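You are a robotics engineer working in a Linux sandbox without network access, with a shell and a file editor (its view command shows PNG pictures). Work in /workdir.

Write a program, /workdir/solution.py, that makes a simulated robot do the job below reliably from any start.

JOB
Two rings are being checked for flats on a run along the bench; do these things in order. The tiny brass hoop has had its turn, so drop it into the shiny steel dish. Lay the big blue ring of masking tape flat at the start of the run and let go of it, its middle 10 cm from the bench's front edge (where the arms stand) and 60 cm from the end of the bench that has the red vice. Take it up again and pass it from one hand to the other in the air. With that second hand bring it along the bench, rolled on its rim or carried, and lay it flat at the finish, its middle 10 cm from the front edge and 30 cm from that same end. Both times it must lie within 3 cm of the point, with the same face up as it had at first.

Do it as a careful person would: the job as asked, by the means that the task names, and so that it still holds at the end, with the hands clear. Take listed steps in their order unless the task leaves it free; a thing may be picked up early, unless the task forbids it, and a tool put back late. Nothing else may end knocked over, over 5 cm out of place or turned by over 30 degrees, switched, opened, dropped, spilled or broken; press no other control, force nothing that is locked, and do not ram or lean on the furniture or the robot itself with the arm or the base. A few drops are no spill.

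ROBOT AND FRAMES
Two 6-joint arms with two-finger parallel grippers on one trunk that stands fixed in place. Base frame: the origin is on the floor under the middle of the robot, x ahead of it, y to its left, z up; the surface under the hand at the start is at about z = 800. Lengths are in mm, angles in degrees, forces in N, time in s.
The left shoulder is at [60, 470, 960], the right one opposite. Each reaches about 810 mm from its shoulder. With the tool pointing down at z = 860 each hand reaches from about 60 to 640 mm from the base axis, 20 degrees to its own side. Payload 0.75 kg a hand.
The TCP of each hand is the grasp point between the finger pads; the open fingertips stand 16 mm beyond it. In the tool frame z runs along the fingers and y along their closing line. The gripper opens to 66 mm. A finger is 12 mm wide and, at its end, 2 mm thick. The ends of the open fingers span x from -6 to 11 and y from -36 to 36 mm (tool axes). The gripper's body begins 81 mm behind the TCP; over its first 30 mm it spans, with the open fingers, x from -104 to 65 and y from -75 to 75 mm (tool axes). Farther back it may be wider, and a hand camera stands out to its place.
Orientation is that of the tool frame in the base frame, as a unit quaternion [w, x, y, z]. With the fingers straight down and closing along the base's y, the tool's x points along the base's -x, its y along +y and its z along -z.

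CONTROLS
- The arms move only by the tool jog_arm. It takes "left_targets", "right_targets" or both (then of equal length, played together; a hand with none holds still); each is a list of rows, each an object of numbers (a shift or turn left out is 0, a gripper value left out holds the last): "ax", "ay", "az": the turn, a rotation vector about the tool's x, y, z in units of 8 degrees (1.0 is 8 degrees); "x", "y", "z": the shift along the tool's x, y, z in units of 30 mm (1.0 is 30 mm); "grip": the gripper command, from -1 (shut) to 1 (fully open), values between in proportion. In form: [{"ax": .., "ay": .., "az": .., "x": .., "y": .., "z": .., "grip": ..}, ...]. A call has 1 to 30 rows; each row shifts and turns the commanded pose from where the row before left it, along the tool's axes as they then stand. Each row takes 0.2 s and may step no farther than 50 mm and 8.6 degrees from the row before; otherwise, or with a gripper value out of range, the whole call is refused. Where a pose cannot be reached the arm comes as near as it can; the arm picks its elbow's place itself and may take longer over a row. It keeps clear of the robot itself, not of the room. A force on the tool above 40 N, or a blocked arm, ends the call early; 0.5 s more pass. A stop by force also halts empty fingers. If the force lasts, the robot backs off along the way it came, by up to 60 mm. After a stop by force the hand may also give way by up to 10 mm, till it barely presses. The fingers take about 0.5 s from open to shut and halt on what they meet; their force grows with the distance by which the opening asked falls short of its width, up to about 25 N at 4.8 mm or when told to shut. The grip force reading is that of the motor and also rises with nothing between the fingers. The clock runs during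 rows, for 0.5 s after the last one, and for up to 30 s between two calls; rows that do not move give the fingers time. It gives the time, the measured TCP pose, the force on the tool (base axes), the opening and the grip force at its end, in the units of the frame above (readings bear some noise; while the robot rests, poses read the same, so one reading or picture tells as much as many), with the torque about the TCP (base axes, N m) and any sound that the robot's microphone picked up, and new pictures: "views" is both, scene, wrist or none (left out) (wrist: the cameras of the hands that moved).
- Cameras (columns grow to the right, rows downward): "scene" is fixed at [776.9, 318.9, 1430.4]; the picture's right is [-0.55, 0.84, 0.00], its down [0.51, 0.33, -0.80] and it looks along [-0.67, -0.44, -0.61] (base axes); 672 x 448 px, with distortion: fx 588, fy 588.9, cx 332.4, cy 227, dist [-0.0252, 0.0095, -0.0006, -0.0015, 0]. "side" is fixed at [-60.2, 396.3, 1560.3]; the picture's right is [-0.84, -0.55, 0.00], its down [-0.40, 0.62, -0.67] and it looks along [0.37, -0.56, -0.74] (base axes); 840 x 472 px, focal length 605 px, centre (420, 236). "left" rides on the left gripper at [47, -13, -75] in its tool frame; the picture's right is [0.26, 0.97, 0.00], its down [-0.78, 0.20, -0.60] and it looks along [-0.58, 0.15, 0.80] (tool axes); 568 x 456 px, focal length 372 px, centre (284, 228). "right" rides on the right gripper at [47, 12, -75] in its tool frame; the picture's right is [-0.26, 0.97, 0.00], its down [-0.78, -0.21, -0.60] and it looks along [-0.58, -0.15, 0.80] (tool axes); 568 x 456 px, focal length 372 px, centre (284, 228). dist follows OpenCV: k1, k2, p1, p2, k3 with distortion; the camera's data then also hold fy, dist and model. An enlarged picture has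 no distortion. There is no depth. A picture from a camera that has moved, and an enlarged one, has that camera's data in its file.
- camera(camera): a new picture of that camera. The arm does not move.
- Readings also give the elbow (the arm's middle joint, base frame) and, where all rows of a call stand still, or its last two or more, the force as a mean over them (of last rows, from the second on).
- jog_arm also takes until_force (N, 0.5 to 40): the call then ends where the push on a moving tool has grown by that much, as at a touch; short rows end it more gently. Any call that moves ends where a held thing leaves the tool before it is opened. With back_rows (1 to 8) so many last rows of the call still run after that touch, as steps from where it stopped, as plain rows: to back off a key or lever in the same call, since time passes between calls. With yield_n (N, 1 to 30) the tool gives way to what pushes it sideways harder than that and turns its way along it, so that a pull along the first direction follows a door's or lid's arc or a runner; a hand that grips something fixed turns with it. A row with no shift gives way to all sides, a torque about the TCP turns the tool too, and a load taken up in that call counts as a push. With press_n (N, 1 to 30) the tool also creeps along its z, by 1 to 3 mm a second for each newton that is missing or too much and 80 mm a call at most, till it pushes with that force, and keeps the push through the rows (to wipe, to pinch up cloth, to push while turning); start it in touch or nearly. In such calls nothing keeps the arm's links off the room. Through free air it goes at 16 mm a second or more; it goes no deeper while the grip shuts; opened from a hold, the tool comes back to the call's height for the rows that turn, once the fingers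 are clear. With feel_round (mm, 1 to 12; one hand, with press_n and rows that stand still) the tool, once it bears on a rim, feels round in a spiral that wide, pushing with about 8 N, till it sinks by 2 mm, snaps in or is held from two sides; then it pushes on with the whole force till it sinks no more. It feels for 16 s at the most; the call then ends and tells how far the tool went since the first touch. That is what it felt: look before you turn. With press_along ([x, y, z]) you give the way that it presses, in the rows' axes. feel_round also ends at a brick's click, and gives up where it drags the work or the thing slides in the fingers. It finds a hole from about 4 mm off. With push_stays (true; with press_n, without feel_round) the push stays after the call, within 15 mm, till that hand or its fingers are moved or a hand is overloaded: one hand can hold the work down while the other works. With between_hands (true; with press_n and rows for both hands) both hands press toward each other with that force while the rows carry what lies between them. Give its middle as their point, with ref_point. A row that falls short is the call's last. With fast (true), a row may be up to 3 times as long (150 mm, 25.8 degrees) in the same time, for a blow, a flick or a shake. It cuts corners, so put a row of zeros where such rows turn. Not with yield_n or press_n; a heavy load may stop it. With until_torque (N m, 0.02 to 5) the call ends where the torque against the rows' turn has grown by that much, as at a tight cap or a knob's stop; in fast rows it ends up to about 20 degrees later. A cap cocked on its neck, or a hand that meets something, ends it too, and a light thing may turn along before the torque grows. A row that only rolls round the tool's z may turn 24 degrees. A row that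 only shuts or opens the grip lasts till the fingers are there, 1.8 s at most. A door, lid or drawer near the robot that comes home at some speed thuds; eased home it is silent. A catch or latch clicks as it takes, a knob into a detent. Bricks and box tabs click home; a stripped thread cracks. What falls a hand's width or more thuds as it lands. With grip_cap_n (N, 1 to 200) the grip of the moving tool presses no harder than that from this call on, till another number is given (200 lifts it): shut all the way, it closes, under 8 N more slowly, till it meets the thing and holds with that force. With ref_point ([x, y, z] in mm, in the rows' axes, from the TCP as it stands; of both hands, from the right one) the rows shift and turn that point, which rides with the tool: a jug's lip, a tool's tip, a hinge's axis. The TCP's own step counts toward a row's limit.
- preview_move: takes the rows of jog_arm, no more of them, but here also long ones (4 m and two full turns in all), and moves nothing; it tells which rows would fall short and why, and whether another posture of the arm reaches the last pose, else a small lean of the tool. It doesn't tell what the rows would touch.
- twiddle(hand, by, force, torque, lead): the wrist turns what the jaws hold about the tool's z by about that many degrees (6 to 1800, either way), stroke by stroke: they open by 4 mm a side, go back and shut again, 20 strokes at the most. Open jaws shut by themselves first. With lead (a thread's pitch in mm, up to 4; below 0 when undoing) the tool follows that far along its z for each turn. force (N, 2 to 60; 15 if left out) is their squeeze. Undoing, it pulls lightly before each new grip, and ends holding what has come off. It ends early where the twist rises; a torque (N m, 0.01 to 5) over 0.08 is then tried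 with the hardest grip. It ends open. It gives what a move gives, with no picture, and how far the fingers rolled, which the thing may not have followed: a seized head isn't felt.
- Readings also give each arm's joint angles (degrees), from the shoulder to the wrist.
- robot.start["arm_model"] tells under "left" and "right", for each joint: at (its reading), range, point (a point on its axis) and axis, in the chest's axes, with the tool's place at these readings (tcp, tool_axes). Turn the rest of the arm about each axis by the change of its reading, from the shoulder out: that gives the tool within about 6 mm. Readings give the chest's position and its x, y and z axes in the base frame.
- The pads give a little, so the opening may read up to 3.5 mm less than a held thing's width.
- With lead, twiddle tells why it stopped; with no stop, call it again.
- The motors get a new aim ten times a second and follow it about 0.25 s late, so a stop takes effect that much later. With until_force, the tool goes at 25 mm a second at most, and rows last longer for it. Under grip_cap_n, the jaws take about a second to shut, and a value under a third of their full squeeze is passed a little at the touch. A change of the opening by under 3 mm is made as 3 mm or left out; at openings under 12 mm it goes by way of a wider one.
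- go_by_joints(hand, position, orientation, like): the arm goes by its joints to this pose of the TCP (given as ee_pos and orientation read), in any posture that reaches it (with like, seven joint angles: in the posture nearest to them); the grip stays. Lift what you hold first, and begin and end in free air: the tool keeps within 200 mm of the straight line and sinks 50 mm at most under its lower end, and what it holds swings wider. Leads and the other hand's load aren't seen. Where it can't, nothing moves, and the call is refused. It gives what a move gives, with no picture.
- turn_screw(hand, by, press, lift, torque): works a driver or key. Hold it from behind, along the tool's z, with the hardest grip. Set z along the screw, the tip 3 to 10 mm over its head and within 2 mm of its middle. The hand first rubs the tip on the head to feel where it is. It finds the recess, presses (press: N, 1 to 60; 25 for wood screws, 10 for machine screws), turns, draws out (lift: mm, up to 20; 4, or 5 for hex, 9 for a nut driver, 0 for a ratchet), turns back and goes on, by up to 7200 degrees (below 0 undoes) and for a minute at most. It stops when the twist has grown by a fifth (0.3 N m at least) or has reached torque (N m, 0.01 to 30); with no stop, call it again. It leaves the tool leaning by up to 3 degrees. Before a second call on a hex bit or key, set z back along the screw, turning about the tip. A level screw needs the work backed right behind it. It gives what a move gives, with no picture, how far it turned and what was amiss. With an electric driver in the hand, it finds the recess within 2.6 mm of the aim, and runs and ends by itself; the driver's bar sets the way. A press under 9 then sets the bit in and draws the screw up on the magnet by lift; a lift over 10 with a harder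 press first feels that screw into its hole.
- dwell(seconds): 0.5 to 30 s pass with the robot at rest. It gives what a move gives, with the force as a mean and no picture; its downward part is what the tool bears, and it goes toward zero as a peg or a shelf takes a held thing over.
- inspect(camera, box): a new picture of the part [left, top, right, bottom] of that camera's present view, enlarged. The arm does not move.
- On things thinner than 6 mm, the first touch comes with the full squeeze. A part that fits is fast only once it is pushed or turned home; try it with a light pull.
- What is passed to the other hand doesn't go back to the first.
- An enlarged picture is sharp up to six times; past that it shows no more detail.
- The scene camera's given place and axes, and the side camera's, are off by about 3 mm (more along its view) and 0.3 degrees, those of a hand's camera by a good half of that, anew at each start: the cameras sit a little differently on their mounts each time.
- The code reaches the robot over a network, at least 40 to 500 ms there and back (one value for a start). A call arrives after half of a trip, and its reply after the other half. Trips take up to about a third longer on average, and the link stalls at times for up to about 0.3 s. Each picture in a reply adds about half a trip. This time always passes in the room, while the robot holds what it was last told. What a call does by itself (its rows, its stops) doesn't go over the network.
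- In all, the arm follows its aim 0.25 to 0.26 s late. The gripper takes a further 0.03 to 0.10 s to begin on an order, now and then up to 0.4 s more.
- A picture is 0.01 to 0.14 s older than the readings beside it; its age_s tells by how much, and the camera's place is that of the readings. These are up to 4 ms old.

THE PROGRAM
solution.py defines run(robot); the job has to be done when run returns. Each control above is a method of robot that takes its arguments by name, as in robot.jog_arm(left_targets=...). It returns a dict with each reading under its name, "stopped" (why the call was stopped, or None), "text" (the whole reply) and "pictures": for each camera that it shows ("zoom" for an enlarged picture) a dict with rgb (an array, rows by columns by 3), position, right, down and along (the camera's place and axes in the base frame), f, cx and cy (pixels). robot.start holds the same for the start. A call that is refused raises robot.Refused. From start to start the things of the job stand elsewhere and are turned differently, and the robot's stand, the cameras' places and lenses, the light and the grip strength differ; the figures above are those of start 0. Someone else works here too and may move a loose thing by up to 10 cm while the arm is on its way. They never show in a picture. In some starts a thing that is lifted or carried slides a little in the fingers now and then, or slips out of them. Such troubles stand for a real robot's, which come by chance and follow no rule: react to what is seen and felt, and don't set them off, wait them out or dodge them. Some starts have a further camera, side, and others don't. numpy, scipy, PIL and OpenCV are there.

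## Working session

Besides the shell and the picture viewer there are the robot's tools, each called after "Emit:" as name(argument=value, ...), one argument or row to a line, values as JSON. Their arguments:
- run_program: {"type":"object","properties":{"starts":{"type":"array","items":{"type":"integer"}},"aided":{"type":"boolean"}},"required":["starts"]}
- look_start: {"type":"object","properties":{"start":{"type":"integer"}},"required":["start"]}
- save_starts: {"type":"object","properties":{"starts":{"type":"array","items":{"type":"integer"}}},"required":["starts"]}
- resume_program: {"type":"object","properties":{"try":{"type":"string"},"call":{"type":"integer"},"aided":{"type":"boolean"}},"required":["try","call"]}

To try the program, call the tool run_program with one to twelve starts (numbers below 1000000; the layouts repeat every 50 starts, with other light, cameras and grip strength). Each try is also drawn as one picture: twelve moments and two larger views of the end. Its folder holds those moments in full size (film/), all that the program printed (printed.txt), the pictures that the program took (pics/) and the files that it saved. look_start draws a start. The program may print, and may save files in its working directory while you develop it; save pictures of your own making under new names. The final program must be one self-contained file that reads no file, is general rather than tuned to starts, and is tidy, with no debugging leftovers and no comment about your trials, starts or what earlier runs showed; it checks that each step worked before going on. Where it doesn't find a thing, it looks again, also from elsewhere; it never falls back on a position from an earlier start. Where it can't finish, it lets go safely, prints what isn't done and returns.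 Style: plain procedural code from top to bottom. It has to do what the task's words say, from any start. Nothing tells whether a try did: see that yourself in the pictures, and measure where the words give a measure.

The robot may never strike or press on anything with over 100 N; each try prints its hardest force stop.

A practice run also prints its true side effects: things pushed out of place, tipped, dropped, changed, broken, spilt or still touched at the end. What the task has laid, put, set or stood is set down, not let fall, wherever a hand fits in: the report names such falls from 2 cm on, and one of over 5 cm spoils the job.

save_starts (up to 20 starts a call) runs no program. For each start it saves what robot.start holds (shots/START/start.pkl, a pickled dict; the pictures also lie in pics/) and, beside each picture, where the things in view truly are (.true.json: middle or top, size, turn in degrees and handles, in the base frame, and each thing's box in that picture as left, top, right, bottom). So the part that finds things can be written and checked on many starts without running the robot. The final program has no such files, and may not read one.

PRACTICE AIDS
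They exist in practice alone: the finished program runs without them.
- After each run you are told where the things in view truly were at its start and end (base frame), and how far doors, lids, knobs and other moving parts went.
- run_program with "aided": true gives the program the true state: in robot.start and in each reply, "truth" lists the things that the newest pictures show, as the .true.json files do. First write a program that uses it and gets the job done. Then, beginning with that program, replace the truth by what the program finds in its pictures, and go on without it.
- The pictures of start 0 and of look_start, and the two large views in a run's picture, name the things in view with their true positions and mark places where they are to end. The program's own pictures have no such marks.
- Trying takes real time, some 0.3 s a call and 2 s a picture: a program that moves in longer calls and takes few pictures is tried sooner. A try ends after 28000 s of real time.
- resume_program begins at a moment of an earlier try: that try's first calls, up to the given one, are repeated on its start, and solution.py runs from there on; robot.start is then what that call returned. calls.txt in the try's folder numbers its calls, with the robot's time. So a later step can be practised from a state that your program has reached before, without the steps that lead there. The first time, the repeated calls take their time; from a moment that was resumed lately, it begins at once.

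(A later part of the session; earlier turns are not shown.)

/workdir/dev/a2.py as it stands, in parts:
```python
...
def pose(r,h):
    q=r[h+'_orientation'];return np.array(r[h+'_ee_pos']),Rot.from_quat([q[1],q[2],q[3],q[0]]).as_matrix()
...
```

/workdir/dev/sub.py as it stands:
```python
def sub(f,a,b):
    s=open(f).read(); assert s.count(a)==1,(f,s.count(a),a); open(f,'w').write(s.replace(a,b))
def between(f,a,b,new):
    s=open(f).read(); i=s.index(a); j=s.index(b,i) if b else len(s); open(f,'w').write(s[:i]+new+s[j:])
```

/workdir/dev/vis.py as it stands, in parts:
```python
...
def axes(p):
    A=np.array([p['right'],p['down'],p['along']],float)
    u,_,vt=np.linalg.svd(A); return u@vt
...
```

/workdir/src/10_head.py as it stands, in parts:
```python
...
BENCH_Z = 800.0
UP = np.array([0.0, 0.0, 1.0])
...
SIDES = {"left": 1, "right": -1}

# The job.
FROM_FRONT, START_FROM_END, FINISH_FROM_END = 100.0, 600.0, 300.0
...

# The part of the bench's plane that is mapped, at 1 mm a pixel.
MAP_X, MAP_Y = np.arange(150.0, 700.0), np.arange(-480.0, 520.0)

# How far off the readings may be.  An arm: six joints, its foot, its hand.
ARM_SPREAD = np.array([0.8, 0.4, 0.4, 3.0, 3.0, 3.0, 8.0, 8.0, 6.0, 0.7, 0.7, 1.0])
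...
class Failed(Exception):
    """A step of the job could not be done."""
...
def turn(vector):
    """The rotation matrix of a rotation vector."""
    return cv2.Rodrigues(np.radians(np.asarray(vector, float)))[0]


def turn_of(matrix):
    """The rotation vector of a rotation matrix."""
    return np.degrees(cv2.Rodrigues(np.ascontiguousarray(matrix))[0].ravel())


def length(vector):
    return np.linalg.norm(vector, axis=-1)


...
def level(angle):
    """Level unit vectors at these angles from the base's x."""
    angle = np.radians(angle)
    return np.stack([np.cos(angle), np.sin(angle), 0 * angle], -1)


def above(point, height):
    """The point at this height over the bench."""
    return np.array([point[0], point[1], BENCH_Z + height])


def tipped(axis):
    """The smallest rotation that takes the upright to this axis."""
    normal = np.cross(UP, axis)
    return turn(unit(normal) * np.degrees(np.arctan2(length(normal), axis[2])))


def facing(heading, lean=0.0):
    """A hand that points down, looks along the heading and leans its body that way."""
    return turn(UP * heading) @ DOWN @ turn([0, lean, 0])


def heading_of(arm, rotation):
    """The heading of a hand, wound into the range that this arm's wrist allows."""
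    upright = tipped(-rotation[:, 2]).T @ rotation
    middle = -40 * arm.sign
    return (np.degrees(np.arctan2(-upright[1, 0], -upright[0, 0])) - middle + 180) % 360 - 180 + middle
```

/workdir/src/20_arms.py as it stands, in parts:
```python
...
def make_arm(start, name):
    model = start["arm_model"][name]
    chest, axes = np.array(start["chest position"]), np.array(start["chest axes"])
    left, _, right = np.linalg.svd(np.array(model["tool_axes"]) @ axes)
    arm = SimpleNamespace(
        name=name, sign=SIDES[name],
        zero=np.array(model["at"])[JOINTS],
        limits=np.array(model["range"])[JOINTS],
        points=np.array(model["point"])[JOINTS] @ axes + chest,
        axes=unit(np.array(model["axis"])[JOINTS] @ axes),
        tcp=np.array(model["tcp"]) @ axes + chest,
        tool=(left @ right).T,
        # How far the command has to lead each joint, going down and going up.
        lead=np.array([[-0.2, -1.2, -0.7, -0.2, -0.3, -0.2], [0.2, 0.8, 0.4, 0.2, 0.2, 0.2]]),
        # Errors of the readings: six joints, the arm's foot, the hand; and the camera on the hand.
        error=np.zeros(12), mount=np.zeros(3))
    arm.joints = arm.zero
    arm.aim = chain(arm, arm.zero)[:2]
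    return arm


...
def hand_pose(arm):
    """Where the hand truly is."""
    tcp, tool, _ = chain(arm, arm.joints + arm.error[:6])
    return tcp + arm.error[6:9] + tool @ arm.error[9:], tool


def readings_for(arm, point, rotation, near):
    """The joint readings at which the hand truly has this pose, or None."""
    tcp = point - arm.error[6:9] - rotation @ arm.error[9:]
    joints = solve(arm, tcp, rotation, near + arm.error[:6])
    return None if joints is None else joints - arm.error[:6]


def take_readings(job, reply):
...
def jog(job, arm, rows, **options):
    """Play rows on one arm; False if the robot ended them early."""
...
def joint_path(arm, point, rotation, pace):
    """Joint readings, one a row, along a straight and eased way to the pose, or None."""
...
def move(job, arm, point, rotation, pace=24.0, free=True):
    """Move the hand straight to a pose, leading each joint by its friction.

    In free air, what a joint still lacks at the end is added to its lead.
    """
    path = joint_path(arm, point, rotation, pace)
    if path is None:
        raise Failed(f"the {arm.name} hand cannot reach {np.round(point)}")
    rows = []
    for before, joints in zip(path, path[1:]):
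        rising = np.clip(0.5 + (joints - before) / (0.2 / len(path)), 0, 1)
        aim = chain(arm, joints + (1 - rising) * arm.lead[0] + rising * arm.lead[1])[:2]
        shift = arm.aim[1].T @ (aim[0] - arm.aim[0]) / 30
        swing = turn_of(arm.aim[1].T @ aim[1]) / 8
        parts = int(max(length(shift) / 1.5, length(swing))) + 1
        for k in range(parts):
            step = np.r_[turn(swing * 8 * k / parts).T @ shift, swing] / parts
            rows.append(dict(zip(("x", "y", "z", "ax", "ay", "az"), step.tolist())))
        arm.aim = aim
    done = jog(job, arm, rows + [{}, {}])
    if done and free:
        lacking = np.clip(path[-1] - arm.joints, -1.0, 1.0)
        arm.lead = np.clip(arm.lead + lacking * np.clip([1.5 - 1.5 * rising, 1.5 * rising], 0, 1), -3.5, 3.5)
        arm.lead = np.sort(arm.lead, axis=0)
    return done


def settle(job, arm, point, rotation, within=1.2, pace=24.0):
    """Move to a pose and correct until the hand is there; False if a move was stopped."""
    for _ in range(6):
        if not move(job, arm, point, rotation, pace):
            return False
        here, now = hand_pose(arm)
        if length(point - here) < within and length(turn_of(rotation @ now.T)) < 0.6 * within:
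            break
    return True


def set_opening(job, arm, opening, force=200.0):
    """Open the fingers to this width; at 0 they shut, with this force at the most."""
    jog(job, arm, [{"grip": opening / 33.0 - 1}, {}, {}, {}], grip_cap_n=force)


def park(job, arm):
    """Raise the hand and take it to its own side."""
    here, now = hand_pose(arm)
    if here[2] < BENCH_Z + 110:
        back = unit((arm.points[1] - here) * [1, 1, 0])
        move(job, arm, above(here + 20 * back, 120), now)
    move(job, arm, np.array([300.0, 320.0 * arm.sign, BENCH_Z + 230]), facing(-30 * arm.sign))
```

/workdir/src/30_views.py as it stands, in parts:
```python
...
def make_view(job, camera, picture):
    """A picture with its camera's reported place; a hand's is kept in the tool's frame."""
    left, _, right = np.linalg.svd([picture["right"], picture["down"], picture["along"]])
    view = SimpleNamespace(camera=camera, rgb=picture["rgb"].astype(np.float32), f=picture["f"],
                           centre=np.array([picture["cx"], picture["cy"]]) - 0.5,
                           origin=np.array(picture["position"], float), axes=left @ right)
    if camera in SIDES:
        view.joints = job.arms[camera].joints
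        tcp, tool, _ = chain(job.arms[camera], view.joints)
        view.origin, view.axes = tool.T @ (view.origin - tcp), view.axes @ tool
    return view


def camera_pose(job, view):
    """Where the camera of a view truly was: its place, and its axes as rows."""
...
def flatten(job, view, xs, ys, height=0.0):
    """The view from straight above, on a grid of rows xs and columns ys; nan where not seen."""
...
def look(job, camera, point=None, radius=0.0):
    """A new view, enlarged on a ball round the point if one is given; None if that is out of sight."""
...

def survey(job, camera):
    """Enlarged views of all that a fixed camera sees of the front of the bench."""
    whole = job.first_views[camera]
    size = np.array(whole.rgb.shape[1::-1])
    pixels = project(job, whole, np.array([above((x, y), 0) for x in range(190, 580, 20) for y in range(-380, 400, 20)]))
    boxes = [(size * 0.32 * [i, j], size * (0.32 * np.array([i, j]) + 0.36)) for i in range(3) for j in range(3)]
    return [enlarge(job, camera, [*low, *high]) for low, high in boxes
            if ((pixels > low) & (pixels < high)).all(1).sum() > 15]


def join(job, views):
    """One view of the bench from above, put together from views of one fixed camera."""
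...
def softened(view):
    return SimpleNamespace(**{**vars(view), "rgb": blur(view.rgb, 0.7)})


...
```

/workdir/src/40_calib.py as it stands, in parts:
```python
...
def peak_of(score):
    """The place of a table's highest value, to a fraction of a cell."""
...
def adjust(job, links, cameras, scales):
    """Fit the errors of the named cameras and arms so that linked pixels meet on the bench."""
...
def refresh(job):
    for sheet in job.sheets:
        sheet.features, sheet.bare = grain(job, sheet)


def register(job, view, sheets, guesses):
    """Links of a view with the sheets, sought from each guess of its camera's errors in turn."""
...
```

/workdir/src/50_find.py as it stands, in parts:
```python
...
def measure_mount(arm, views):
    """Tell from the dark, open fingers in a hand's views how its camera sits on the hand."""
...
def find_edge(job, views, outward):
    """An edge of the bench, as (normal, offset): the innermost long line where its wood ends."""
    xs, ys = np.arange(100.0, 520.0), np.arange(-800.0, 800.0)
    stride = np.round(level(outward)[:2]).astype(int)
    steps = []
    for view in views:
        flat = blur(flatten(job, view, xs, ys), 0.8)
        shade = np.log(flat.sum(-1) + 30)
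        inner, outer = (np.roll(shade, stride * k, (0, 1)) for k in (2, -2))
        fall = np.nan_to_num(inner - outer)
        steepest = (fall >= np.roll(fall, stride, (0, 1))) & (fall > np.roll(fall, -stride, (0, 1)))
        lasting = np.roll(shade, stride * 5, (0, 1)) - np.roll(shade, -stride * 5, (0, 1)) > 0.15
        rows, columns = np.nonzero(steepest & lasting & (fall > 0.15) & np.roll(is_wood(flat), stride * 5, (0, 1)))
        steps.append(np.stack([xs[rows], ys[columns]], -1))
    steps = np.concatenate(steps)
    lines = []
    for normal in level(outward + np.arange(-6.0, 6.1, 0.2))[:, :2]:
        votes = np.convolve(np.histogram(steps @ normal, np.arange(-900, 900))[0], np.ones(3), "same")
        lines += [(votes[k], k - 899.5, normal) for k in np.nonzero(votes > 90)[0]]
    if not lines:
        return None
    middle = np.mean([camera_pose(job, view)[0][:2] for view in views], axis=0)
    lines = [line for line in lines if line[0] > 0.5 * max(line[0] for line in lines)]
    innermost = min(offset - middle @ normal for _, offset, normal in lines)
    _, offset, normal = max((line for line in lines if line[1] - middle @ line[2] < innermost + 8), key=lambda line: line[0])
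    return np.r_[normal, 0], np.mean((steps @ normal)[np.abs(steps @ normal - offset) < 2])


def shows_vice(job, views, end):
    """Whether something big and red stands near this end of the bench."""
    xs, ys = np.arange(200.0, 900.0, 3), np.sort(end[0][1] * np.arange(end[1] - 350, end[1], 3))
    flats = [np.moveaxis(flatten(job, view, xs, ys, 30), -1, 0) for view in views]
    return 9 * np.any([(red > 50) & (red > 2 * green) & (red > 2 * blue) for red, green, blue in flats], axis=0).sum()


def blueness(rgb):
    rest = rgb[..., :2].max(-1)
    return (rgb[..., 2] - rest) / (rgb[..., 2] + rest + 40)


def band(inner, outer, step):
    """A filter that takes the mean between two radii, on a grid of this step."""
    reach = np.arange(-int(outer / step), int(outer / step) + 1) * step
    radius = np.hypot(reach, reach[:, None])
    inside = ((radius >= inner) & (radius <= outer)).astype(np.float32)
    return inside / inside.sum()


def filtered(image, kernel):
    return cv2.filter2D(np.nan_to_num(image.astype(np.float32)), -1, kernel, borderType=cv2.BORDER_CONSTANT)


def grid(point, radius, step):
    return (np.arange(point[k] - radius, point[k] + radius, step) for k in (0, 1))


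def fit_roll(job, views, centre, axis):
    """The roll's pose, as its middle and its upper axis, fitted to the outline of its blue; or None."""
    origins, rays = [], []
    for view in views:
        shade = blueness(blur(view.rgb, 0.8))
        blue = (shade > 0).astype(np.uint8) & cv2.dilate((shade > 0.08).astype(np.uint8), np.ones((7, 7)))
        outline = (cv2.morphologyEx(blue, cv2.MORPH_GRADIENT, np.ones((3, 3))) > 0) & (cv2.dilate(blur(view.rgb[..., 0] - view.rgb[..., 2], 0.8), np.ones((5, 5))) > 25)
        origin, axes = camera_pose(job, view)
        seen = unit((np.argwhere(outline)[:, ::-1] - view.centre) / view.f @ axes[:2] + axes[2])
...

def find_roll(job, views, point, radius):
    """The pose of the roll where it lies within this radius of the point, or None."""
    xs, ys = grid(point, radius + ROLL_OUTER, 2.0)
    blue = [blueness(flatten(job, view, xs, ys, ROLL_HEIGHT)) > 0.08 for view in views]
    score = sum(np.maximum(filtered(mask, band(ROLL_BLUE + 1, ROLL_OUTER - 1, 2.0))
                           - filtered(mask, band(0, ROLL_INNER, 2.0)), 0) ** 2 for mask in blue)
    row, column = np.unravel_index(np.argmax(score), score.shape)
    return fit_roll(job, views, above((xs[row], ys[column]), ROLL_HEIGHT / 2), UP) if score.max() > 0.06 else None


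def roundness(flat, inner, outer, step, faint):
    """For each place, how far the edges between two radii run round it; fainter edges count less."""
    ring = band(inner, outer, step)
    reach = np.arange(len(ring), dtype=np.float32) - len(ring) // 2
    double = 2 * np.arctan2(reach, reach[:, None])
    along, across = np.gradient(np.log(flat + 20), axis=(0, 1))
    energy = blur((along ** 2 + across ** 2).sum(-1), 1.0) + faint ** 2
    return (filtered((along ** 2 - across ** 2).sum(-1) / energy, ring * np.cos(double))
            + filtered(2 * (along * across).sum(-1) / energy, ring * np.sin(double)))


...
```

```bash
cd /workdir && python - <<'EOF'
exec(open('dev/sub.py').read())
# ---- head
between('src/10_head.py','# The job.','# The part of the bench','''# The job: the two points, and how near to them the roll is laid at worst.
FROM_FRONT, START_FROM_END, FINISH_FROM_END, LEEWAY = 100.0, 600.0, 300.0, 25.0

# The things.
ROLL_OUTER, ROLL_BLUE, ROLL_INNER, ROLL_HEIGHT = 55.8, 41.0, 38.0, 25.0
DISH_RADIUS, DISH_HEIGHT = 51.0, 29.0
HOOP_RADIUS, HOOP_HEIGHT = 6.0, 2.0
ROLL_TO_DISH = ROLL_OUTER + DISH_RADIUS + 4

# The bench is clear this far back from its front edge; the robot's own platform ends at this x.
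CLEAR_DEPTH, PLATFORM_X = 270.0, 165.0

# In the tool's frame: the middle of the fingertips, and the point that is set on the roll's wall.
TIP, PINCH = np.array([2.5, 0.0, 16.7]), np.array([2.5, 0.0, 6.0])

# Openings on the way to a thing, the way back from a grip, and the height at which things are carried.
HOOP_OPENING, ROLL_OPENING, BACK_OFF, CARRY_HEIGHT = 30.0, 44.0, 55.0, 42.0

# How far both hands lean apart while the roll passes between them.
PASSING_LEAN = 35.0

''')
# ---- arms
sub('src/20_arms.py','name=name, sign=SIDES[name],','name=name, sign=SIDES[name], parked=False,')
sub('src/20_arms.py','''    rows = []
    for before''','''    arm.parked, rows = False, []
    for before''')
between('src/20_arms.py','def settle',None,'''def settle(job, arm, point, rotation, within=1.2, pace=24.0):
    """Move to a pose in free air and correct until the hand is there; False if a move was stopped."""
    for _ in range(5):
        if not move(job, arm, point, rotation, pace):
            return False
        here, now = hand_pose(arm)
        if length(point - here) < within and length(turn_of(rotation @ now.T)) < 0.6 * within:
            break
    return True


def close_in(job, arm, point, rotation, within=1.5):
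    """Move slowly to a pose among the things; False if something is in the way."""
    if not move(job, arm, point, rotation, 12.0, free=False):
        return False
    miss = length(point - hand_pose(arm)[0])
    return miss < within or (miss < 7 and settle(job, arm, point, rotation, within))


def set_opening(job, arm, opening, force=200.0):
    """Open the fingers to this width; at 0 they shut, with this force at the most."""
    if opening == 0 or abs(arm.opening - opening) > 2:
        jog(job, arm, [{"grip": opening / 33.0 - 1}, {}, {}, {}], grip_cap_n=force)


def back_off(job, arm):
    """Draw the hand back along its fingers."""
    here, now = hand_pose(arm)
    move(job, arm, here - BACK_OFF * now[:, 2], now, 16.0, free=False)


def park(job, arm):
    """Take the hand up and to its own side."""
    if not arm.parked:
        go(job, arm, np.array([330.0, 440.0 * arm.sign, BENCH_Z + 220]), facing(-20 * arm.sign), 20.0)
        arm.parked = True


def go(job, arm, point, rotation, within=2.0):
    """Take the hand through free air to a pose, by a way nearer to its shoulder if need be."""
    if joint_path(arm, point, rotation, 24.0) is None:
        middle = (hand_pose(arm)[0] + point) / 2
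        outward = middle - arm.points[1]
        azimuth = np.degrees(np.arctan2(outward[1], outward[0]))
        move(job, arm, above(arm.points[1] + 430 * level(azimuth), 150), facing(azimuth))
    return settle(job, arm, point, rotation, within)


def travel(job, arm, point, rotation, within=2.0):
    """Take one hand to a pose over the bench, with the other out of its way."""
    park(job, job.arms["left" if arm.name == "right" else "right"])
    return go(job, arm, point, rotation, within)
''')
# ---- views
sub('src/30_views.py','''def survey(job, camera):''','''def glance(job, point, radius):
    """Views of a place from the fixed cameras and from the hands that are at work."""
    cameras = [*job.camera_errors, *(arm.name for arm in job.arms.values() if not arm.parked)]
    views = [look(job, camera) if camera in SIDES else look(job, camera, point, radius) for camera in cameras]
    return [view for view in views if view is not None]


def survey(job, camera):''')
sub('src/30_views.py','''    if camera in SIDES:
        whole = SimpleNamespace(**{**vars(whole), "joints": job.arms[camera].joints})
''','')
# ---- finding
between('src/50_find.py','def shows_vice','def blueness','''def vice_side(job, views):
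    """The side, 1 for left and -1 for right, on which the big red vice stands; None if it is not seen."""
    xs, ys = np.arange(400.0, 900.0, 3), np.arange(-600.0, 600.0, 3)
    flats = [flatten(job, view, xs, ys, 30) for view in views]
    red = np.any([flat[..., 0] > np.maximum(50, 2.2 * flat[..., 1:].max(-1)) for flat in flats], axis=0)
    more_on_left = 9 * (red * np.sign(ys)).sum()
    print('vice', more_on_left, 9 * red.sum())
    return np.sign(more_on_left) if abs(more_on_left) > 1500 else None


''')
between('src/50_find.py','def find_roll','def roundness','''def roll_score(job, view, xs, ys):
    """How much each place looks like the middle of a big blue ring."""
    step = xs[1] - xs[0]
    blue = blueness(flatten(job, view, xs, ys, ROLL_HEIGHT)) > 0.08
    ring = filtered(blue, band(ROLL_BLUE + 1, ROLL_OUTER - 1, step)) - filtered(blue, band(0, ROLL_INNER, step))
    return np.maximum(ring, 0) ** 2


''')
between('src/50_find.py','def grid','def fit_roll','')
between('src/50_find.py','''    lines = [line for line in lines if line[0] > 0.5''','def vice_side','''    lines = [line for line in lines if line[0] > 0.5 * max(line[0] for line in lines)]
    innermost = min(offset - middle @ normal for _, offset, normal in lines)
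    _, offset, normal = max((line for line in lines if line[1] - middle @ line[2] < innermost + 8), key=lambda line: line[0])
    steps = steps[np.abs(steps @ normal - offset) < 2]
    across = np.linalg.svd(steps - steps.mean(0), full_matrices=False)[2][1]
    return above(steps.mean(0), 0), np.r_[across * np.sign(across @ normal), 0]


''')
sub('src/50_find.py','An edge of the bench, as (normal, offset): the innermost long line where its wood ends.','A point and the outward normal of the innermost long line where the wood ends, or None.')
open('src/50_find.py','a').write('''

def best_place(job, name, views, point, radius):
    """The best score of a thing within this radius of the point, and the place that has it."""
    score_of, size, step = {"hoop": (hoop_score, 10, 0.6), "dish": (dish_score, 65, 1.5), "roll": (roll_score, 60, 2.0)}[name]
    xs, ys = (np.arange(point[k] - radius - size, point[k] + radius + size, step) for k in (0, 1))
    xs = xs[xs > PLATFORM_X]

    def distance(place):
        return np.hypot(xs[:, None] - place[0], ys - place[1])

    score = sum(score_of(job, view, xs, ys) for view in views) * (distance(point) < radius)
    if name == "hoop" and length(point - job.places["dish"]) > 1:
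        score *= distance(job.places["dish"]) > DISH_RADIUS - 3
    return score.max(), above(np.array([xs[0], ys[0]]) + step * peak_of(score), 0)


def find(job, name, views, point, radius, least=0.3):
    """Note where a thing lies, if the views show it within this radius of the point."""
    score, place = best_place(job, name, views, point, radius)
    print('find', name, round(score, 2), place)
    if score < (least / 5 if name == "roll" else least):
        return False
    if name == "roll":
        fitted = fit_roll(job, views, above(place, ROLL_HEIGHT / 2), UP)
        if fitted is None:
            return False
        place, job.roll_axis = fitted
        if job.roll_axis[2] > 0.997:
            place, job.roll_axis = above(place, ROLL_HEIGHT / 2), UP
    job.places[name] = place
    return True
''')
EOF
cat > src/60_plan.py <<'EOF'


# ---------------------------------------------------------------- choosing poses

def on_bench(job, from_front, from_end):
    return job.corner + np.multiply.outer(from_front, job.inward) + np.multiply.outer(from_end, job.along)


def apart(points, place):
    """The level distance between places."""
    return length((points - place)[..., :2])


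def free_spot(job, point, size, others):
    """The clear place nearest to the point for a thing of this radius; others are (place, distance) to keep."""
    spots = above(point, 0) + (np.arange(0.0, 200.0)[:, None, None] * level(np.arange(0, 360, 5))).reshape(-1, 3)
    depth = (spots - job.corner) @ job.inward
    free = (depth > size + 10) & (depth < CLEAR_DEPTH + 20 - size)
    for place, distance in others:
        free &= apart(spots, place) >= distance
    return spots[np.argmax(free)]


def crowding(job, point, rotation, opening, carrying):
    """How near the hand comes to the bench and to things: 0 if it is well clear, infinite if it touches."""
    fingers = [TIP + [edge * (5 + 0.2 * back), side * (opening / 2 + outer * (2 + 0.42 * back)), -back]
               for back in range(0, 80, 8) for edge in (-1, 1) for side in (-1, 1) for outer in (0, 1)]
    body = [(x, y, -81) for x in (-25, 35) for y in range(-75, 76, 25)]
    body += [(x, y, z) for x, z in ((-104, -94), (-70, -81), (65, -75)) for y in (-30, 0, 30)]
    points = point + np.r_[fingers, body] @ rotation.T
    height = points[:, 2] - BENCH_Z
    gaps = [height[len(fingers):] - 5,
            np.maximum(points[:, 0] - PLATFORM_X, height - 35),
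            np.maximum(CLEAR_DEPTH + 25 - (points - job.corner) @ job.inward, height - 25)]
    walls = {"dish": (DISH_RADIUS - 6, DISH_RADIUS + 1, DISH_HEIGHT), "roll": (ROLL_INNER, ROLL_OUTER, ROLL_HEIGHT)}
    for name, (inner, outer, top) in walls.items():
        if name in job.places and name != carrying:
            radius = apart(points, job.places[name])
            gaps.append(np.max([inner - radius, radius - outer, height - top], axis=0))
    gap = np.concatenate(gaps).min()
    return np.inf if gap < 2 else 4 * max(1 - gap / 20, 0) ** 2


def strain(arm, point, rotation):
    """How near a pose is to the arm's limits: 0 if it is easy, infinite if it is beyond them."""
    outward = point - arm.points[1]
    azimuth = np.degrees(np.arctan2(outward[1], outward[0]))
    near = np.array([-arm.sign * azimuth, 25, 90, 0, 60, arm.sign * (heading_of(arm, rotation) - azimuth)])
    joints = readings_for(arm, point, rotation, near)
    if joints is None:
        return np.inf
    spare = min((joints - arm.limits[:, 0]).min() - 6, (arm.limits[:, 1] - joints).min() - 6, joints[2] - 30, joints[4] - 14)
    return np.inf if spare < 0 else max(1 - spare / 30, 0) ** 2


def option(arm, point, rotation, cost, **more):
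    """A pose to choose from, with the pose from which the hand comes to it."""
    return SimpleNamespace(**{"arm": arm, "point": point, "rotation": rotation, "cost": cost,
                              "before": point - BACK_OFF * rotation[:, 2], **more})


def choose(job, options, opening, carrying=None, sequel=lambda chosen: 0.0):
    """The option of least cost in all, with that of its sequel; None if none is possible."""
    for each in options:
        each.cost += crowding(job, each.point, each.rotation, opening, carrying)
    best = None
    for each in sorted(options, key=lambda each: each.cost):
        limit = best.cost if best else np.inf
        if each.cost >= limit:
            break
        each.cost += max(strain(each.arm, point, each.rotation) for point in (each.point, each.before))
        if each.cost < limit:
            each.cost += sequel(each)
        if each.cost < limit:
            best = each
    return best


def twist(arm, heading):
    """A small cost for turning a hand away from where it looks now."""
    return abs(heading_of(arm, facing(heading)) - heading_of(arm, hand_pose(arm)[1])) / 400


# ---------------------------------------------------------------- looking for things

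def look_down_on(job, arms, point, heading=0.0):
    """A view of a place from the hand that gets there best, looking along the heading if it can; or None."""
    options = []
    for arm in arms:
        camera = job.first_views[arm.name]
        for turned in range(-90, 91, 15):
            for lean in (20, 0):
                rotation = facing(heading + turned, lean)
                place = above(point, 0) - rotation @ (camera.origin + 230 * camera.axes[2])
                options.append(option(arm, place, rotation, abs(turned) / 200 - lean / 100 + (0.3 if arm.parked else 0), before=place))
    chosen = choose(job, options, 66.0)
    if chosen is None:
        return None
    travel(job, chosen.arm, chosen.point, chosen.rotation, 20.0)
    if job.held is None:
        set_opening(job, chosen.arm, 66.0)
    return look(job, chosen.arm.name)


def seek(job, name):
    """Find a thing: near where it was last seen, then with the arms aside, then with the hands' cameras."""
    last = job.places.get(name)
    if last is not None and find(job, name, glance(job, last, 160), last, 120):
        return
    for arm in job.arms.values():
        park(job, arm)
    middle = on_bench(job, 130.0, 480.0)
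    views = [view for camera in job.camera_errors for view in survey(job, camera)]
    spots = [on_bench(job, depth, distance) for distance in range(180, 850, 110) for depth in (60.0, 190.0)]
    for spot in sorted(spots, key=lambda spot: apart(spot, middle if last is None else last)):
        if find(job, name, views, middle, 400, 0.7):
            return
        views += filter(None, [look_down_on(job, job.arms.values(), spot)])
    if not find(job, name, views, middle, 400):
        raise Failed(f"the {name} is nowhere to be seen")


def hand_views(job, arm, poses):
    """Views from a hand at poses given as (x, y, height, heading, lean) for the left one."""
    views = []
    for x, y, height, heading, lean in poses:
        travel(job, arm, above((x, y * arm.sign), height), facing(heading * arm.sign, lean), 30.0)
        views.append(look(job, arm.name))
    return views


def calibrate(job):
    """Bring both arms and all cameras into one frame; gives all the views that this took."""
    for arm in job.arms.values():
        park(job, arm)
    tiles = [survey(job, camera) for camera in job.camera_errors]
    job.sheets = [join(job, views) for views in tiles if views]
    refresh(job)
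    for sheet in job.sheets[1:]:
        job.links += register(job, sheet, job.sheets[:1], [np.zeros(6)])
    if job.links:
        adjust(job, job.links, list(job.camera_errors), (0.4,))
        refresh(job)
    seen = [view for views in tiles for view in views]
    guesses = [np.zeros(12), *(5 * sign * np.eye(12)[joint] for joint in (3, 4, 5) for sign in (1, -1))]
    for arm in job.arms.values():
        linked = 0
        for shift in (0, 70):
            views = hand_views(job, arm, [(x + shift, *rest) for x, *rest in CALIBRATION_POSES])
            measure_mount(arm, views)
            for view in views:
                links = register(job, softened(view), job.sheets, [arm.error.copy()] if linked else guesses)
                job.links += links
                linked += bool(links)
            seen += views
            if linked >= 3:
                break
        if linked < 2:
            raise Failed(f"the {arm.name} hand's camera does not recognise the bench")
    adjust(job, job.links, [*job.camera_errors, *SIDES], (0.4, 0.4))
    return seen


def get_bearings(job):
    """Calibrate, find the corner of the bench at the vice, and find the three things."""
    views = calibrate(job)
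    side = vice_side(job, views)
    for arm in job.arms.values():
        if side is None:
            views += hand_views(job, arm, [(430, 300, 160, 0, 0)])
            side = vice_side(job, views)
    if side is None:
        raise Failed("the red vice is nowhere to be seen")
    job.second, job.first = sorted(job.arms.values(), key=lambda arm: -side * arm.sign)
    for x, y in ((330, 360), (400, 460), (300, 260), (380, 600)):
        views += hand_views(job, job.second, [(x, y, 180, 90, 10)])
        steep = [view for view in views if view.camera in SIDES and camera_pose(job, view)[1][2, 2] < -0.87]
        front, end = find_edge(job, steep, 180), find_edge(job, views[-1:], 90 * side)
        if front and end:
            break
    else:
        raise Failed("the edges of the bench are nowhere to be seen")
    job.inward, job.along = -front[1], np.cross(UP, front[1]) * side
    job.corner = front[0] + job.along * (job.along @ (end[0] - front[0]))
    print('corner', job.corner, job.along, [a.error for a in job.arms.values()], [a.mount for a in job.arms.values()])
    for name in ("dish", "roll", "hoop"):
        if not find(job, name, views, on_bench(job, 130.0, 480.0), 400, 0.7):
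            seek(job, name)
EOF
python - <<'EOF'
exec(open('/workdir/dev/sub.py').read())
sub('/workdir/src/10_head.py','# How far off the readings','''# Where the left hand looks at the bench to calibrate, as (x, y, height, heading, lean); the right one mirrors it.
CALIBRATION_POSES = [(270, 170, 200, -35, 0), (300, 100, 120, -50, 0), (300, 60, 140, 0, 15), (310, 130, 160, 90, 35)]

# How far off the readings''')
EOF
cat > src/70_job.py <<'EOF'


# ---------------------------------------------------------------- the hoop and the dish

def hoop_pinch(arm, place, heading, lean):
    """The pose in which the fingertips stand on the bench either side of the hoop."""
    rotation = facing(heading, lean)
    lowest = 5 * abs(np.sin(np.radians(lean)))
    point = above(place, lowest) - rotation @ TIP - level(heading) * np.clip(lean / 5, -3, 3)
    return option(arm, point, rotation, abs(lean) / 15, heading=heading, lean=lean)


def hoop_release(job, arm):
    """The best pose in which this hand lets the hoop go inside the dish, or None."""
    dish = job.places["dish"]
    outward = dish - arm.points[1]
    azimuth = np.degrees(np.arctan2(outward[1], outward[0]))
    options = []
    for turned in (0, -30, 30, -60, 60, -90, 90):
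        for lean, short, height in ((0, 0, 7), (0, 15, 7), (12, 12, 8), (24, 12, 9), (35, 12, 12), (45, 16, 20)):
            rotation = turn(-lean * level(azimuth + 90)) @ facing(azimuth + turned)
            point = above(dish - short * level(azimuth), height) - rotation @ TIP
            options.append(option(arm, point, rotation, lean / 40 + short / 100 + abs(turned) / 400, before=point + (50 - height) * UP))
    return choose(job, options, 24.0)


def take_hoop(job):
    """Pinch the hoop off the bench; gives the hand that holds it, or None."""
    releases = {arm.name: hoop_release(job, arm) for arm in job.arms.values()}
    options = [hoop_pinch(arm, job.places["hoop"], heading, lean) for arm in job.arms.values()
               for heading in range(-180, 180, 15) for lean in (0, -12, -24, -35, 12, 24)]
    for each in options:
        release = releases[each.arm.name]
        near_edge = (job.places["hoop"] - job.corner) @ job.inward < 25
        each.cost += (release.cost if release else 10) + abs(each.heading) / 300 + 3 * near_edge * abs(each.rotation[:, 1] @ job.inward)
    pinch = choose(job, options, HOOP_OPENING)
    if pinch is None:
        raise Failed("the hoop lies where no hand can take it")
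    arm = pinch.arm
    print('pinch', pinch.arm.name, pinch.heading, pinch.lean, pinch.cost)
    set_opening(job, arm, HOOP_OPENING)
    travel(job, arm, pinch.before, pinch.rotation)
    for height in (None, 5.0):
        if height and not close_in(job, arm, pinch.point + height * UP, pinch.rotation):
            break
        if not find(job, "hoop", [look(job, arm.name)], job.places["hoop"], 8, 0.2):
            break
        pinch = hoop_pinch(arm, job.places["hoop"], pinch.heading, pinch.lean)
    else:
        move(job, arm, pinch.point - 3 * UP, pinch.rotation, 4.0, free=False)
        print('touch', hand_pose(arm)[0] - pinch.point)
        set_opening(job, arm, 0.0, 12.0)
        print('opening', arm.opening)
        if arm.opening > HOOP_RADIUS:
            job.held = SimpleNamespace(arm=arm, height=pinch.point[2])
            move(job, arm, pinch.point + 50 * UP, pinch.rotation, 12.0, free=False)
            return arm
        set_opening(job, arm, HOOP_OPENING)
    if hand_pose(arm)[0][2] < BENCH_Z + 45:
        back_off(job, arm)
    return None


def release_hoop(job, arm):
    """Carry the hoop to the dish and let it go low inside; True if it was let go there."""
    release = hoop_release(job, arm)
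    for _ in range(4):
        if release is None or arm.opening < HOOP_RADIUS:
            break
        go(job, arm, release.before, release.rotation)
        planned = job.places["dish"]
        seek(job, "dish")
        if arm.parked or apart(job.places["dish"], planned) > 6:
            release = hoop_release(job, arm)
        elif arm.opening > HOOP_RADIUS and close_in(job, arm, release.point, release.rotation, 3.0):
            held = arm.opening > HOOP_RADIUS
            set_opening(job, arm, 24.0)
            job.held = None
            move(job, arm, release.before, release.rotation, 16.0, free=False)
            return held
    here, now = hand_pose(arm)
    job.places["hoop"] = above(here, 0)
    if arm.opening > HOOP_RADIUS:
        # Set it down where both hands reach it.
        others = [(job.places["dish"], DISH_RADIUS + 50), (job.places["roll"], ROLL_OUTER + 50)]
        job.places["hoop"] = free_spot(job, on_bench(job, 40.0, -job.corner @ job.along), 20.0, others)
        pinch = hoop_pinch(arm, job.places["hoop"], -45 * arm.sign, 0)
        go(job, arm, pinch.before, pinch.rotation)
        close_in(job, arm, pinch.point + 3 * UP, pinch.rotation)
        set_opening(job, arm, HOOP_OPENING)
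        back_off(job, arm)
    job.held = None
    return False


def hoop_in_dish(job):
    """Whether the hoop is seen in the dish, from one of several sides."""
    for heading in (0, 60, -60):
        views = [*filter(None, [look_down_on(job, job.arms.values(), job.places["dish"], heading)])]
        views += glance(job, job.places["dish"], 60)
        find(job, "dish", views, job.places["dish"], 120)
        score, place = best_place(job, "hoop", views, job.places["dish"], DISH_RADIUS - 6)
        print('in dish', score, place - job.places["dish"])
        if score > 0.5:
            return True
    return False


def drop_hoop(job):
    for _ in range(8):
        arm = take_hoop(job)
        if arm:
            release_hoop(job, arm)
            if hoop_in_dish(job):
                return
        seek(job, "hoop")
    raise Failed("the hoop does not stay in the fingers")


# ---------------------------------------------------------------- the roll

def roll_pinch(arm, centre, axis, heading, lean, side):
    """The pose in which a hand pinches the roll's wall, with the roll's middle on this side of its y."""
    rotation = tipped(axis) @ facing(heading, lean)
    wall = centre + 3.5 * axis - side * (ROLL_OUTER + ROLL_INNER) / 2 * rotation[:, 1]
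    point = wall - rotation @ PINCH
    return option(arm, point, rotation, 0.0, heading=heading, lean=lean, side=side,
                  hold=SimpleNamespace(arm=arm, height=point[2], centre=rotation.T @ (centre - point), axis=rotation.T @ axis))


def holding(hold, place, height, heading):
    """The hand's pose in which the held roll is flat, with its underside at this height over the place."""
    rotation = facing(heading) @ tipped(-hold.axis).T
    return above(place, height + ROLL_HEIGHT / 2) - rotation @ hold.centre, rotation


def roll_landing(job, hold, place, heading):
    """The best pose in which to lay the held roll at the place, turning it little from this heading; or None."""
    options = []
    for turned in range(-180, 180, 15):
        point, rotation = holding(hold, place, 0.0, heading + turned)
        swing = heading_of(hold.arm, rotation) - heading_of(hold.arm, facing(heading))
        options.append(option(hold.arm, point, rotation, abs(swing) / 150, before=point + CARRY_HEIGHT * UP, heading=heading + turned))
    return choose(job, options, ROLL_OPENING, "roll")


def roll_spot(job, goal):
    """The place nearest to the goal at which the roll is clear of the dish."""
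    return free_spot(job, goal, ROLL_OUTER, [(job.places["dish"], ROLL_TO_DISH)])


def still_held(job):
    """Whether the roll is still in the hand; notes how it sits there, or where it was lost."""
    hold = job.held
    here, now = hand_pose(hold.arm)
    centre, axis = here + now @ hold.centre, now @ hold.axis
    job.places["roll"] = centre
    if hold.arm.opening < 8:
        job.held = None
        return False
    fitted = fit_roll(job, glance(job, centre, 90), centre, axis)
    print('held', hold.arm.opening, None if fitted is None else (now.T @ (fitted[0] - centre), now.T @ np.degrees(np.cross(axis, fitted[1]))))
    if fitted:
        hold.centre, hold.axis = now.T @ (fitted[0] - here), now.T @ fitted[1]
    return True


def carry(job, place, heading):
    """Bring the held roll, flat, to the carrying height over the place; False if it is lost."""
    for _ in range(3):
        aim = holding(job.held, place, CARRY_HEIGHT, heading)
        there = settle(job, job.held.arm, *aim, 3.0, 18.0)
        if not still_held(job):
            return False
        now = holding(job.held, place, CARRY_HEIGHT, heading)
        if there and length(now[0] - aim[0]) < 8:
            break
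    return True


def take_roll(job, arm, leans, sides, sequel):
    """Pinch the roll's wall and lift it, in a grip that suits the sequel; False if that did not work."""
    for _ in range(4):
        centre, axis = job.places["roll"], job.roll_axis
        options = [roll_pinch(arm, centre, axis, heading, lean, side)
                   for heading in range(-180, 180, 15) for lean in leans for side in sides]
        for each in options:
            each.cost += abs(each.lean - leans[0]) / 40 + twist(arm, each.heading)
        pinch = choose(job, options, ROLL_OPENING, "roll", sequel)
        if pinch is None:
            raise Failed(f"the roll lies where the {arm.name} hand cannot take it")
        print('take', arm.name, pinch.heading, pinch.lean, pinch.side, pinch.cost)
        set_opening(job, arm, ROLL_OPENING)
        travel(job, arm, pinch.before, pinch.rotation)
        seek(job, "roll")
        if not arm.parked and apart(job.places["roll"], centre) < 8:
            break
    else:
        return False
    pinch = roll_pinch(arm, job.places["roll"], job.roll_axis, pinch.heading, pinch.lean, pinch.side)
    if close_in(job, arm, pinch.point, pinch.rotation):
        set_opening(job, arm, 0.0)
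        if arm.opening > 10:
            job.held = pinch.hold
            return carry(job, job.places["roll"], pinch.heading)
        set_opening(job, arm, ROLL_OPENING)
    back_off(job, arm)
    return False


def lay_roll(job, goal):
    """Carry the held roll to the goal, set it down and let go; False if it is lost on the way."""
    arm = job.held.arm
    for _ in range(3):
        place = roll_spot(job, goal)
        landing = roll_landing(job, job.held, place, heading_of(arm, hand_pose(arm)[1]))
        if landing is None:
            raise Failed(f"the {arm.name} hand cannot lay the roll at {np.round(place[:2])}")
        print('lay', place, landing.heading, landing.cost)
        if not carry(job, place, landing.heading):
            return False
        find(job, "dish", glance(job, job.places["dish"], 160), job.places["dish"], 120)
        if apart(place, job.places["dish"]) > ROLL_TO_DISH - 2:
            break
    close_in(job, arm, *holding(job.held, place, 5.0, landing.heading))
    if not still_held(job):
        back_off(job, arm)
        return False
    point, rotation = holding(job.held, place, 0.0, landing.heading)
    move(job, arm, point - 4 * UP, rotation, 4.0, free=False)
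    print('down', hand_pose(arm)[0] - point)
    set_opening(job, arm, ROLL_OPENING)
    job.held = None
    back_off(job, arm)
    return True


def lies_at(job, goal):
    """Whether the roll was last seen flat on the bench, near enough to the goal."""
    print('lies', apart(job.places["roll"], goal), job.roll_axis)
    allowed = min(apart(roll_spot(job, goal), goal) + 8, LEEWAY + 2)
    return job.roll_axis[2] == 1 and apart(job.places["roll"], goal) < allowed


def bring_roll(job, arm, goal):
    """Lay the roll at the goal with this hand, taking it up again as often as need be."""
    def sequel(pinch):
        landing = roll_landing(job, pinch.hold, roll_spot(job, goal), pinch.heading)
        return landing.cost if landing else np.inf

    for _ in range(8):
        laid = (job.held or take_roll(job, arm, (0, 18, -18, 35, -35), (1, -1), sequel)) and lay_roll(job, goal)
        seek(job, "roll")
        if laid and lies_at(job, goal):
            return
    raise Failed("the roll does not come to lie at its point")


def meeting(job, hold, start):
    """Where the held roll can best be passed on, nearest to the start: an option with the taker's pose."""
    options = []
    for along in range(0, 181, 20):
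        for inward in (0, -30, 30):
            place = start - along * job.along + inward * job.inward
            for turned in (0, -15, 15, -30, 30):
                heading = 90 * job.second.sign + turned
                each = roll_pinch(job.second, above(place, CARRY_HEIGHT + ROLL_HEIGHT / 2), UP, heading, PASSING_LEAN, -job.second.sign)
                each.place = place
                each.cost = along / 200 + abs(inward) / 200 + abs(turned) / 200 + max(ROLL_TO_DISH - apart(place, job.places["dish"]), 0) / 30
                options.append(each)
    return choose(job, options, ROLL_OPENING, "roll", lambda each: strain(job.first, *holding(hold, each.place, CARRY_HEIGHT, each.heading + 180)))


def hand_over(job, start):
    """Let the second hand take the held roll from the first, in the air; False if that did not work."""
    giver, taker = job.first, job.second
    plan = meeting(job, job.held, start)
    if plan is None:
        raise Failed("the hands cannot meet")
    print('meet', plan.place, plan.heading, plan.cost)
    if not carry(job, plan.place, plan.heading + 180):
        return False
    set_opening(job, taker, ROLL_OPENING)
    go(job, taker, plan.before - 60 * plan.rotation[:, 2], plan.rotation, 20.0)
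    for step in ("before", "point"):
        if not still_held(job):
            break
        here, now = hand_pose(giver)
        pinch = roll_pinch(taker, here + now @ job.held.centre, now @ job.held.axis, plan.heading, PASSING_LEAN, plan.side)
        if not close_in(job, taker, getattr(pinch, step), pinch.rotation):
            break
    else:
        set_opening(job, taker, 0.0)
        print('taker', taker.opening, giver.opening)
        if taker.opening > 10:
            set_opening(job, giver, ROLL_OPENING)
            job.held = pinch.hold
            job.held.height -= CARRY_HEIGHT
            passed = taker.opening > 10
            back_off(job, giver)
            park(job, giver)
            return still_held(job) or passed
        set_opening(job, taker, ROLL_OPENING)
    back_off(job, taker)
    park(job, taker)
    return False


def pass_roll(job, start):
    """Take the roll up again with the first hand and pass it to the second."""
    def sequel(pinch):
        return abs(heading_of(job.first, pinch.rotation) - 90 * job.first.sign) / 100

    for _ in range(8):
        if take_roll(job, job.first, (PASSING_LEAN,), (job.first.sign,), sequel) and hand_over(job, start):
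            if job.held is None:
                seek(job, "roll")
            return
        if job.held:
            lay_roll(job, start)
        seek(job, "roll")
    raise Failed("the roll does not pass from hand to hand")


# ---------------------------------------------------------------- the whole job

def run(robot):
    job = SimpleNamespace(robot=robot, arms={name: make_arm(robot.start, name) for name in SIDES},
                          links=[], places={}, held=None)
    take_readings(job, robot.start)
    job.first_views = {camera: make_view(job, camera, picture) for camera, picture in robot.start["pictures"].items()}
    job.camera_errors = {camera: np.zeros(6) for camera in job.first_views if camera not in SIDES}
    get_bearings(job)
    start, finish = on_bench(job, FROM_FRONT, START_FROM_END), on_bench(job, FROM_FRONT, FINISH_FROM_END)
    drop_hoop(job)
    bring_roll(job, job.first, start)
    pass_roll(job, start)
    bring_roll(job, job.second, finish)
    for arm in job.arms.values():
        park(job, arm)
EOF
cat > dev/wrap.py <<'EOF'


# ---- development harness (not part of the final program)
import pickle as _pickle, time as _time, traceback as _tb, builtins as _b
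_run = run
_W = [None]
def print(*a):
    _b.print('%3d' % (len(_W[0].log) - 1), *[round(float(x), 2) if isinstance(x, (float, np.floating)) else x for x in a])
class _Log:
    def __init__(s, robot):
        s._r = robot; s.start = robot.start; s.Refused = robot.Refused; s.log = [('start', {}, robot.start)]
    def __getattr__(s, name):
        def call(**kw):
            r = getattr(s._r, name)(**kw); s.log.append((name, kw, r))
            extra = [l for l in r['text'].split('\n') if not l.startswith(('left_', 'right_', 'chest', 'clock', 'left joints', 'right joints', 'taken')) and 'times; it has' not in l]
            if extra or r['stopped']: print('  [!]', r['stopped'], extra)
            return r
        return call
def run(robot):
    np.set_printoptions(precision=1, suppress=True, linewidth=200)
    w = _W[0] = _Log(robot); t = _time.process_time()
    try:
        _run(w)
    except Exception:
        _b.print(_tb.format_exc()[-900:])
    finally:
        for n, k, r in w.log:
            for p in (r.get('pictures') or {}).values(): p.pop('rgb', None)
        _pickle.dump(w.log, open('log.pkl', 'wb'))
        _b.print('cpu %.0f s' % (_time.process_time() - t))
EOF
cat src/*.py dev/wrap.py > solution.py && python -c "import solution" && wc -l solution.py; python -m pyflakes solution.py 2>&1 | head
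```

```text
1225 solution.py
python3.13: No module named pyflakes
```

```bash
cd /workdir && wc -l src/*.py
```

```text
  101 src/10_head.py
  178 src/20_arms.py
  116 src/30_views.py
   89 src/40_calib.py
  183 src/50_find.py
  188 src/60_plan.py
  340 src/70_job.py
 1195 total
```

Emit:
run_program(
  starts=[0],
  aided=true,
)

```text
start 0: the program ran to its end; ended at 1076 s after 403 calls; force stops 0; side effects: mast hoop is still touched; picture: runs/006_start0/film.png
truly, at the start (base frame, mm): mast hoop middle [294.0, 81.0, 801.0], turned -140.0 degrees; parts dish top [388.0, -31.0, 810.0], turned 2.0 degrees; masking tape middle [380.0, -211.0, 812.0], turned 95.0 degrees; bench front strip top [320.0, -500.0, 800.0], turned -90.0 degrees; steel parts dish middle [388.0, -31.0, 815.0], turned 2.0 degrees; marker cap middle [555.0, -274.0, 807.0], turned 156.0 degrees; pin vice middle [521.0, -359.0, 810.0], turned -22.0 degrees; glue tube cap middle [536.0, -329.0, 810.0], turned -141.0 degrees; steel rule middle [561.0, -280.0, 803.0], turned 151.0 degrees; glue tube middle [548.0, -344.0, 807.0], turned -141.0 degrees; vice knob middle [496.0, 290.0, 830.0], turned to 0.0 degrees (shut 0.0, open 2160.0); flat marker middle [607.0, -297.0, 807.0], turned 156.0 degrees; lime strip middle [606.0, -318.0, 804.0], turned 151.0 degrees; vice jaw middle [563.0, 290.0, 844.0], slid to 0.0 (shut 0.0, open 18.0); paper scrap middle [595.0, -352.0, 804.0], its own corners [[570.0, -340.0, 803.0], [574.0, -387.0, 803.0], [634.0, -362.0, 804.0], [614.0, -331.0, 806.0]], 100% lying open; black bottle cap middle [589.0, -375.0, 807.0], turned -90.0 degrees
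truly, at the end (base frame, mm): mast hoop middle [197.0, -370.0, 921.0], turned 170.0 degrees; parts dish top [388.0, -31.0, 810.0], turned 2.0 degrees; masking tape middle [380.0, -211.0, 812.0], turned 95.0 degrees; bench front strip top [320.0, -500.0, 800.0], turned -90.0 degrees; vice knob middle [496.0, 290.0, 830.0], turned to 0.0 degrees (shut 0.0, open 2160.0); vice jaw middle [563.0, 290.0, 844.0], slid to 0.0 (shut 0.0, open 18.0); pin vice middle [521.0, -359.0, 810.0], turned -22.0 degrees; glue tube cap middle [536.0, -329.0, 810.0], turned -141.0 degrees; glue tube middle [548.0, -344.0, 807.0], turned -141.0 degrees; marker cap middle [555.0, -274.0, 807.0], turned 156.0 degrees; steel rule middle [561.0, -280.0, 803.0], turned 151.0 degrees; nail file middle [582.0, -401.0, 805.0], turned -12.0 degrees; black bottle cap middle [589.0, -375.0, 807.0], turned -90.0 degrees; steel parts dish middle [388.0, -31.0, 815.0], turned 2.0 degrees; fighting top middle [580.0, -453.0, 805.0], turned -86.0 degrees; paper scrap middle [595.0, -352.0, 804.0], its own corners [[570.0, -340.0, 803.0], [574.0, -387.0, 803.0], [634.0, -362.0, 804.0], [614.0, -331.0, 806.0]], 100% lying open
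truly, parts that move: vice knob turns from 0 (shut) to 2160 (open) degrees: 0 at the start, 0 to 0 on the way, 0 at the end; vice jaw slides from 0 (shut) to 18 (open) mm: 0 at the start, 0 to 0 on the way, 0 at the end; sanding disc turns from 0 (shut) to 360 (open) degrees: 0 at the start, 0 to 0 on the way, 0 at the end; sander switch turns from -12 (shut) to 12 (open) degrees: -12 at the start, -12 to -12 on the way, -12 at the end
.  800. ]
225 find dish 0.35 [384.2 -29.  800. ]
228 find dish 0.35 [384.2 -29.  800. ]
230 find dish 0.35 [384.2 -29.  800. ]
233 find dish 0.35 [384.2 -29.  800. ]
235 find dish 0.35 [384.2 -29.  800. ]
245 find dish 0.15 [386.7 -31.2 800. ]
258 find dish 0.16 [ 387.4 -206.7  800. ]
260 find dish 0.21 [387.8 -30.  800. ]
262 find dish 0.23 [384.3 -28.8 800. ]
264 find dish 0.31 [384.1 -28.8 800. ]
266 find dish 0.32 [384.2 -28.9 800. ]
268 find dish 0.32 [384.2 -28.8 800. ]
272 find dish 0.32 [384.2 -28.8 800. ]
275 find dish 0.32 [384.2 -28.8 800. ]
278 find dish 0.32 [384.2 -28.8 800. ]
281 find dish 0.32 [384.2 -28.8 800. ]
283 find dish 0.32 [384.2 -28.8 800. ]
286 find dish 0.32 [384.2 -28.8 800. ]
288 find dish 0.32 [384.2 -28.8 800. ]
291 find dish 0.32 [384.2 -28.8 800. ]
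293 find dish 0.32 [384.2 -28.8 800. ]
312 find dish 1.48 [387.5 -29.6 800. ]
312 in dish 0.06 [-18.7 -39.1   0. ]
317 find dish 1.81 [386.1 -28.7 800. ]
317 in dish 0.14 [-33.4  -4.    0. ]
323 find dish 1.07 [387.5 -28.  800. ]
323 in dish 0.31 [ 29.2 -10.2   0. ]
326 find hoop 1.15 [228.9   0.1 800. ]
326 pinch right 0 0 0.48
331 find hoop 0.63 [228.1  -0.3 800. ]
336 find hoop 1.35 [228.5  -0.2 800. ]
336 pinch right 0 0 0.48
342 find hoop 0.59 [228.1  -0.4 800. ]
345 find hoop 0.54 [227.7  -0.3 800. ]
346 touch [ 1.6  1.2 -1.7]
347 opening 12.2
356 find dish 0.2 [387.8 -28.5 800. ]
368 find dish 0.16 [ 387.5 -206.7  800. ]
370 find dish 0.17 [ 387.6 -206.9  800. ]
372 find dish 0.18 [388.  -29.6 800. ]
374 find dish 0.2 [383.7 -28.7 800. ]
376 find dish 0.22 [383.7 -28.8 800. ]
378 find dish 0.22 [386.5 -31.3 800. ]
382 find dish 0.22 [386.5 -31.3 800. ]
385 find dish 0.22 [386.5 -31.3 800. ]
388 find dish 0.22 [386.5 -31.3 800. ]
391 find dish 0.22 [386.5 -31.3 800. ]
393 find dish 0.22 [386.5 -31.3 800. ]
396 find dish 0.22 [386.5 -31.3 800. ]
398 find dish 0.22 [386.5 -31.3 800. ]
401 find dish 0.22 [386.5 -31.3 800. ]
403 find dish 0.22 [386.5 -31.3 800. ]
Traceback (most recent call last):
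  File "solution.py", line 1218, in run
    _run(w)
    ~~~~^^^
  File "solution.py", line 1190, in run
    drop_hoop(job)
    ~~~~~~~~~^^^^^
  File "solution.py", line 968, in drop_hoop
    release_hoop(job, arm)
    ~~~~~~~~~~~~^^^^^^^^^^
  File "solution.py", line 927, in release_hoop
    seek(job, "dish")
    ~~~~^^^^^^^^^^^^^
  File "solution.py", line 787, in seek
    raise Failed(f"the {name} is nowhere to be seen")
<run_path>.Failed: the dish is nowhere to be seen

cpu 217 s
```

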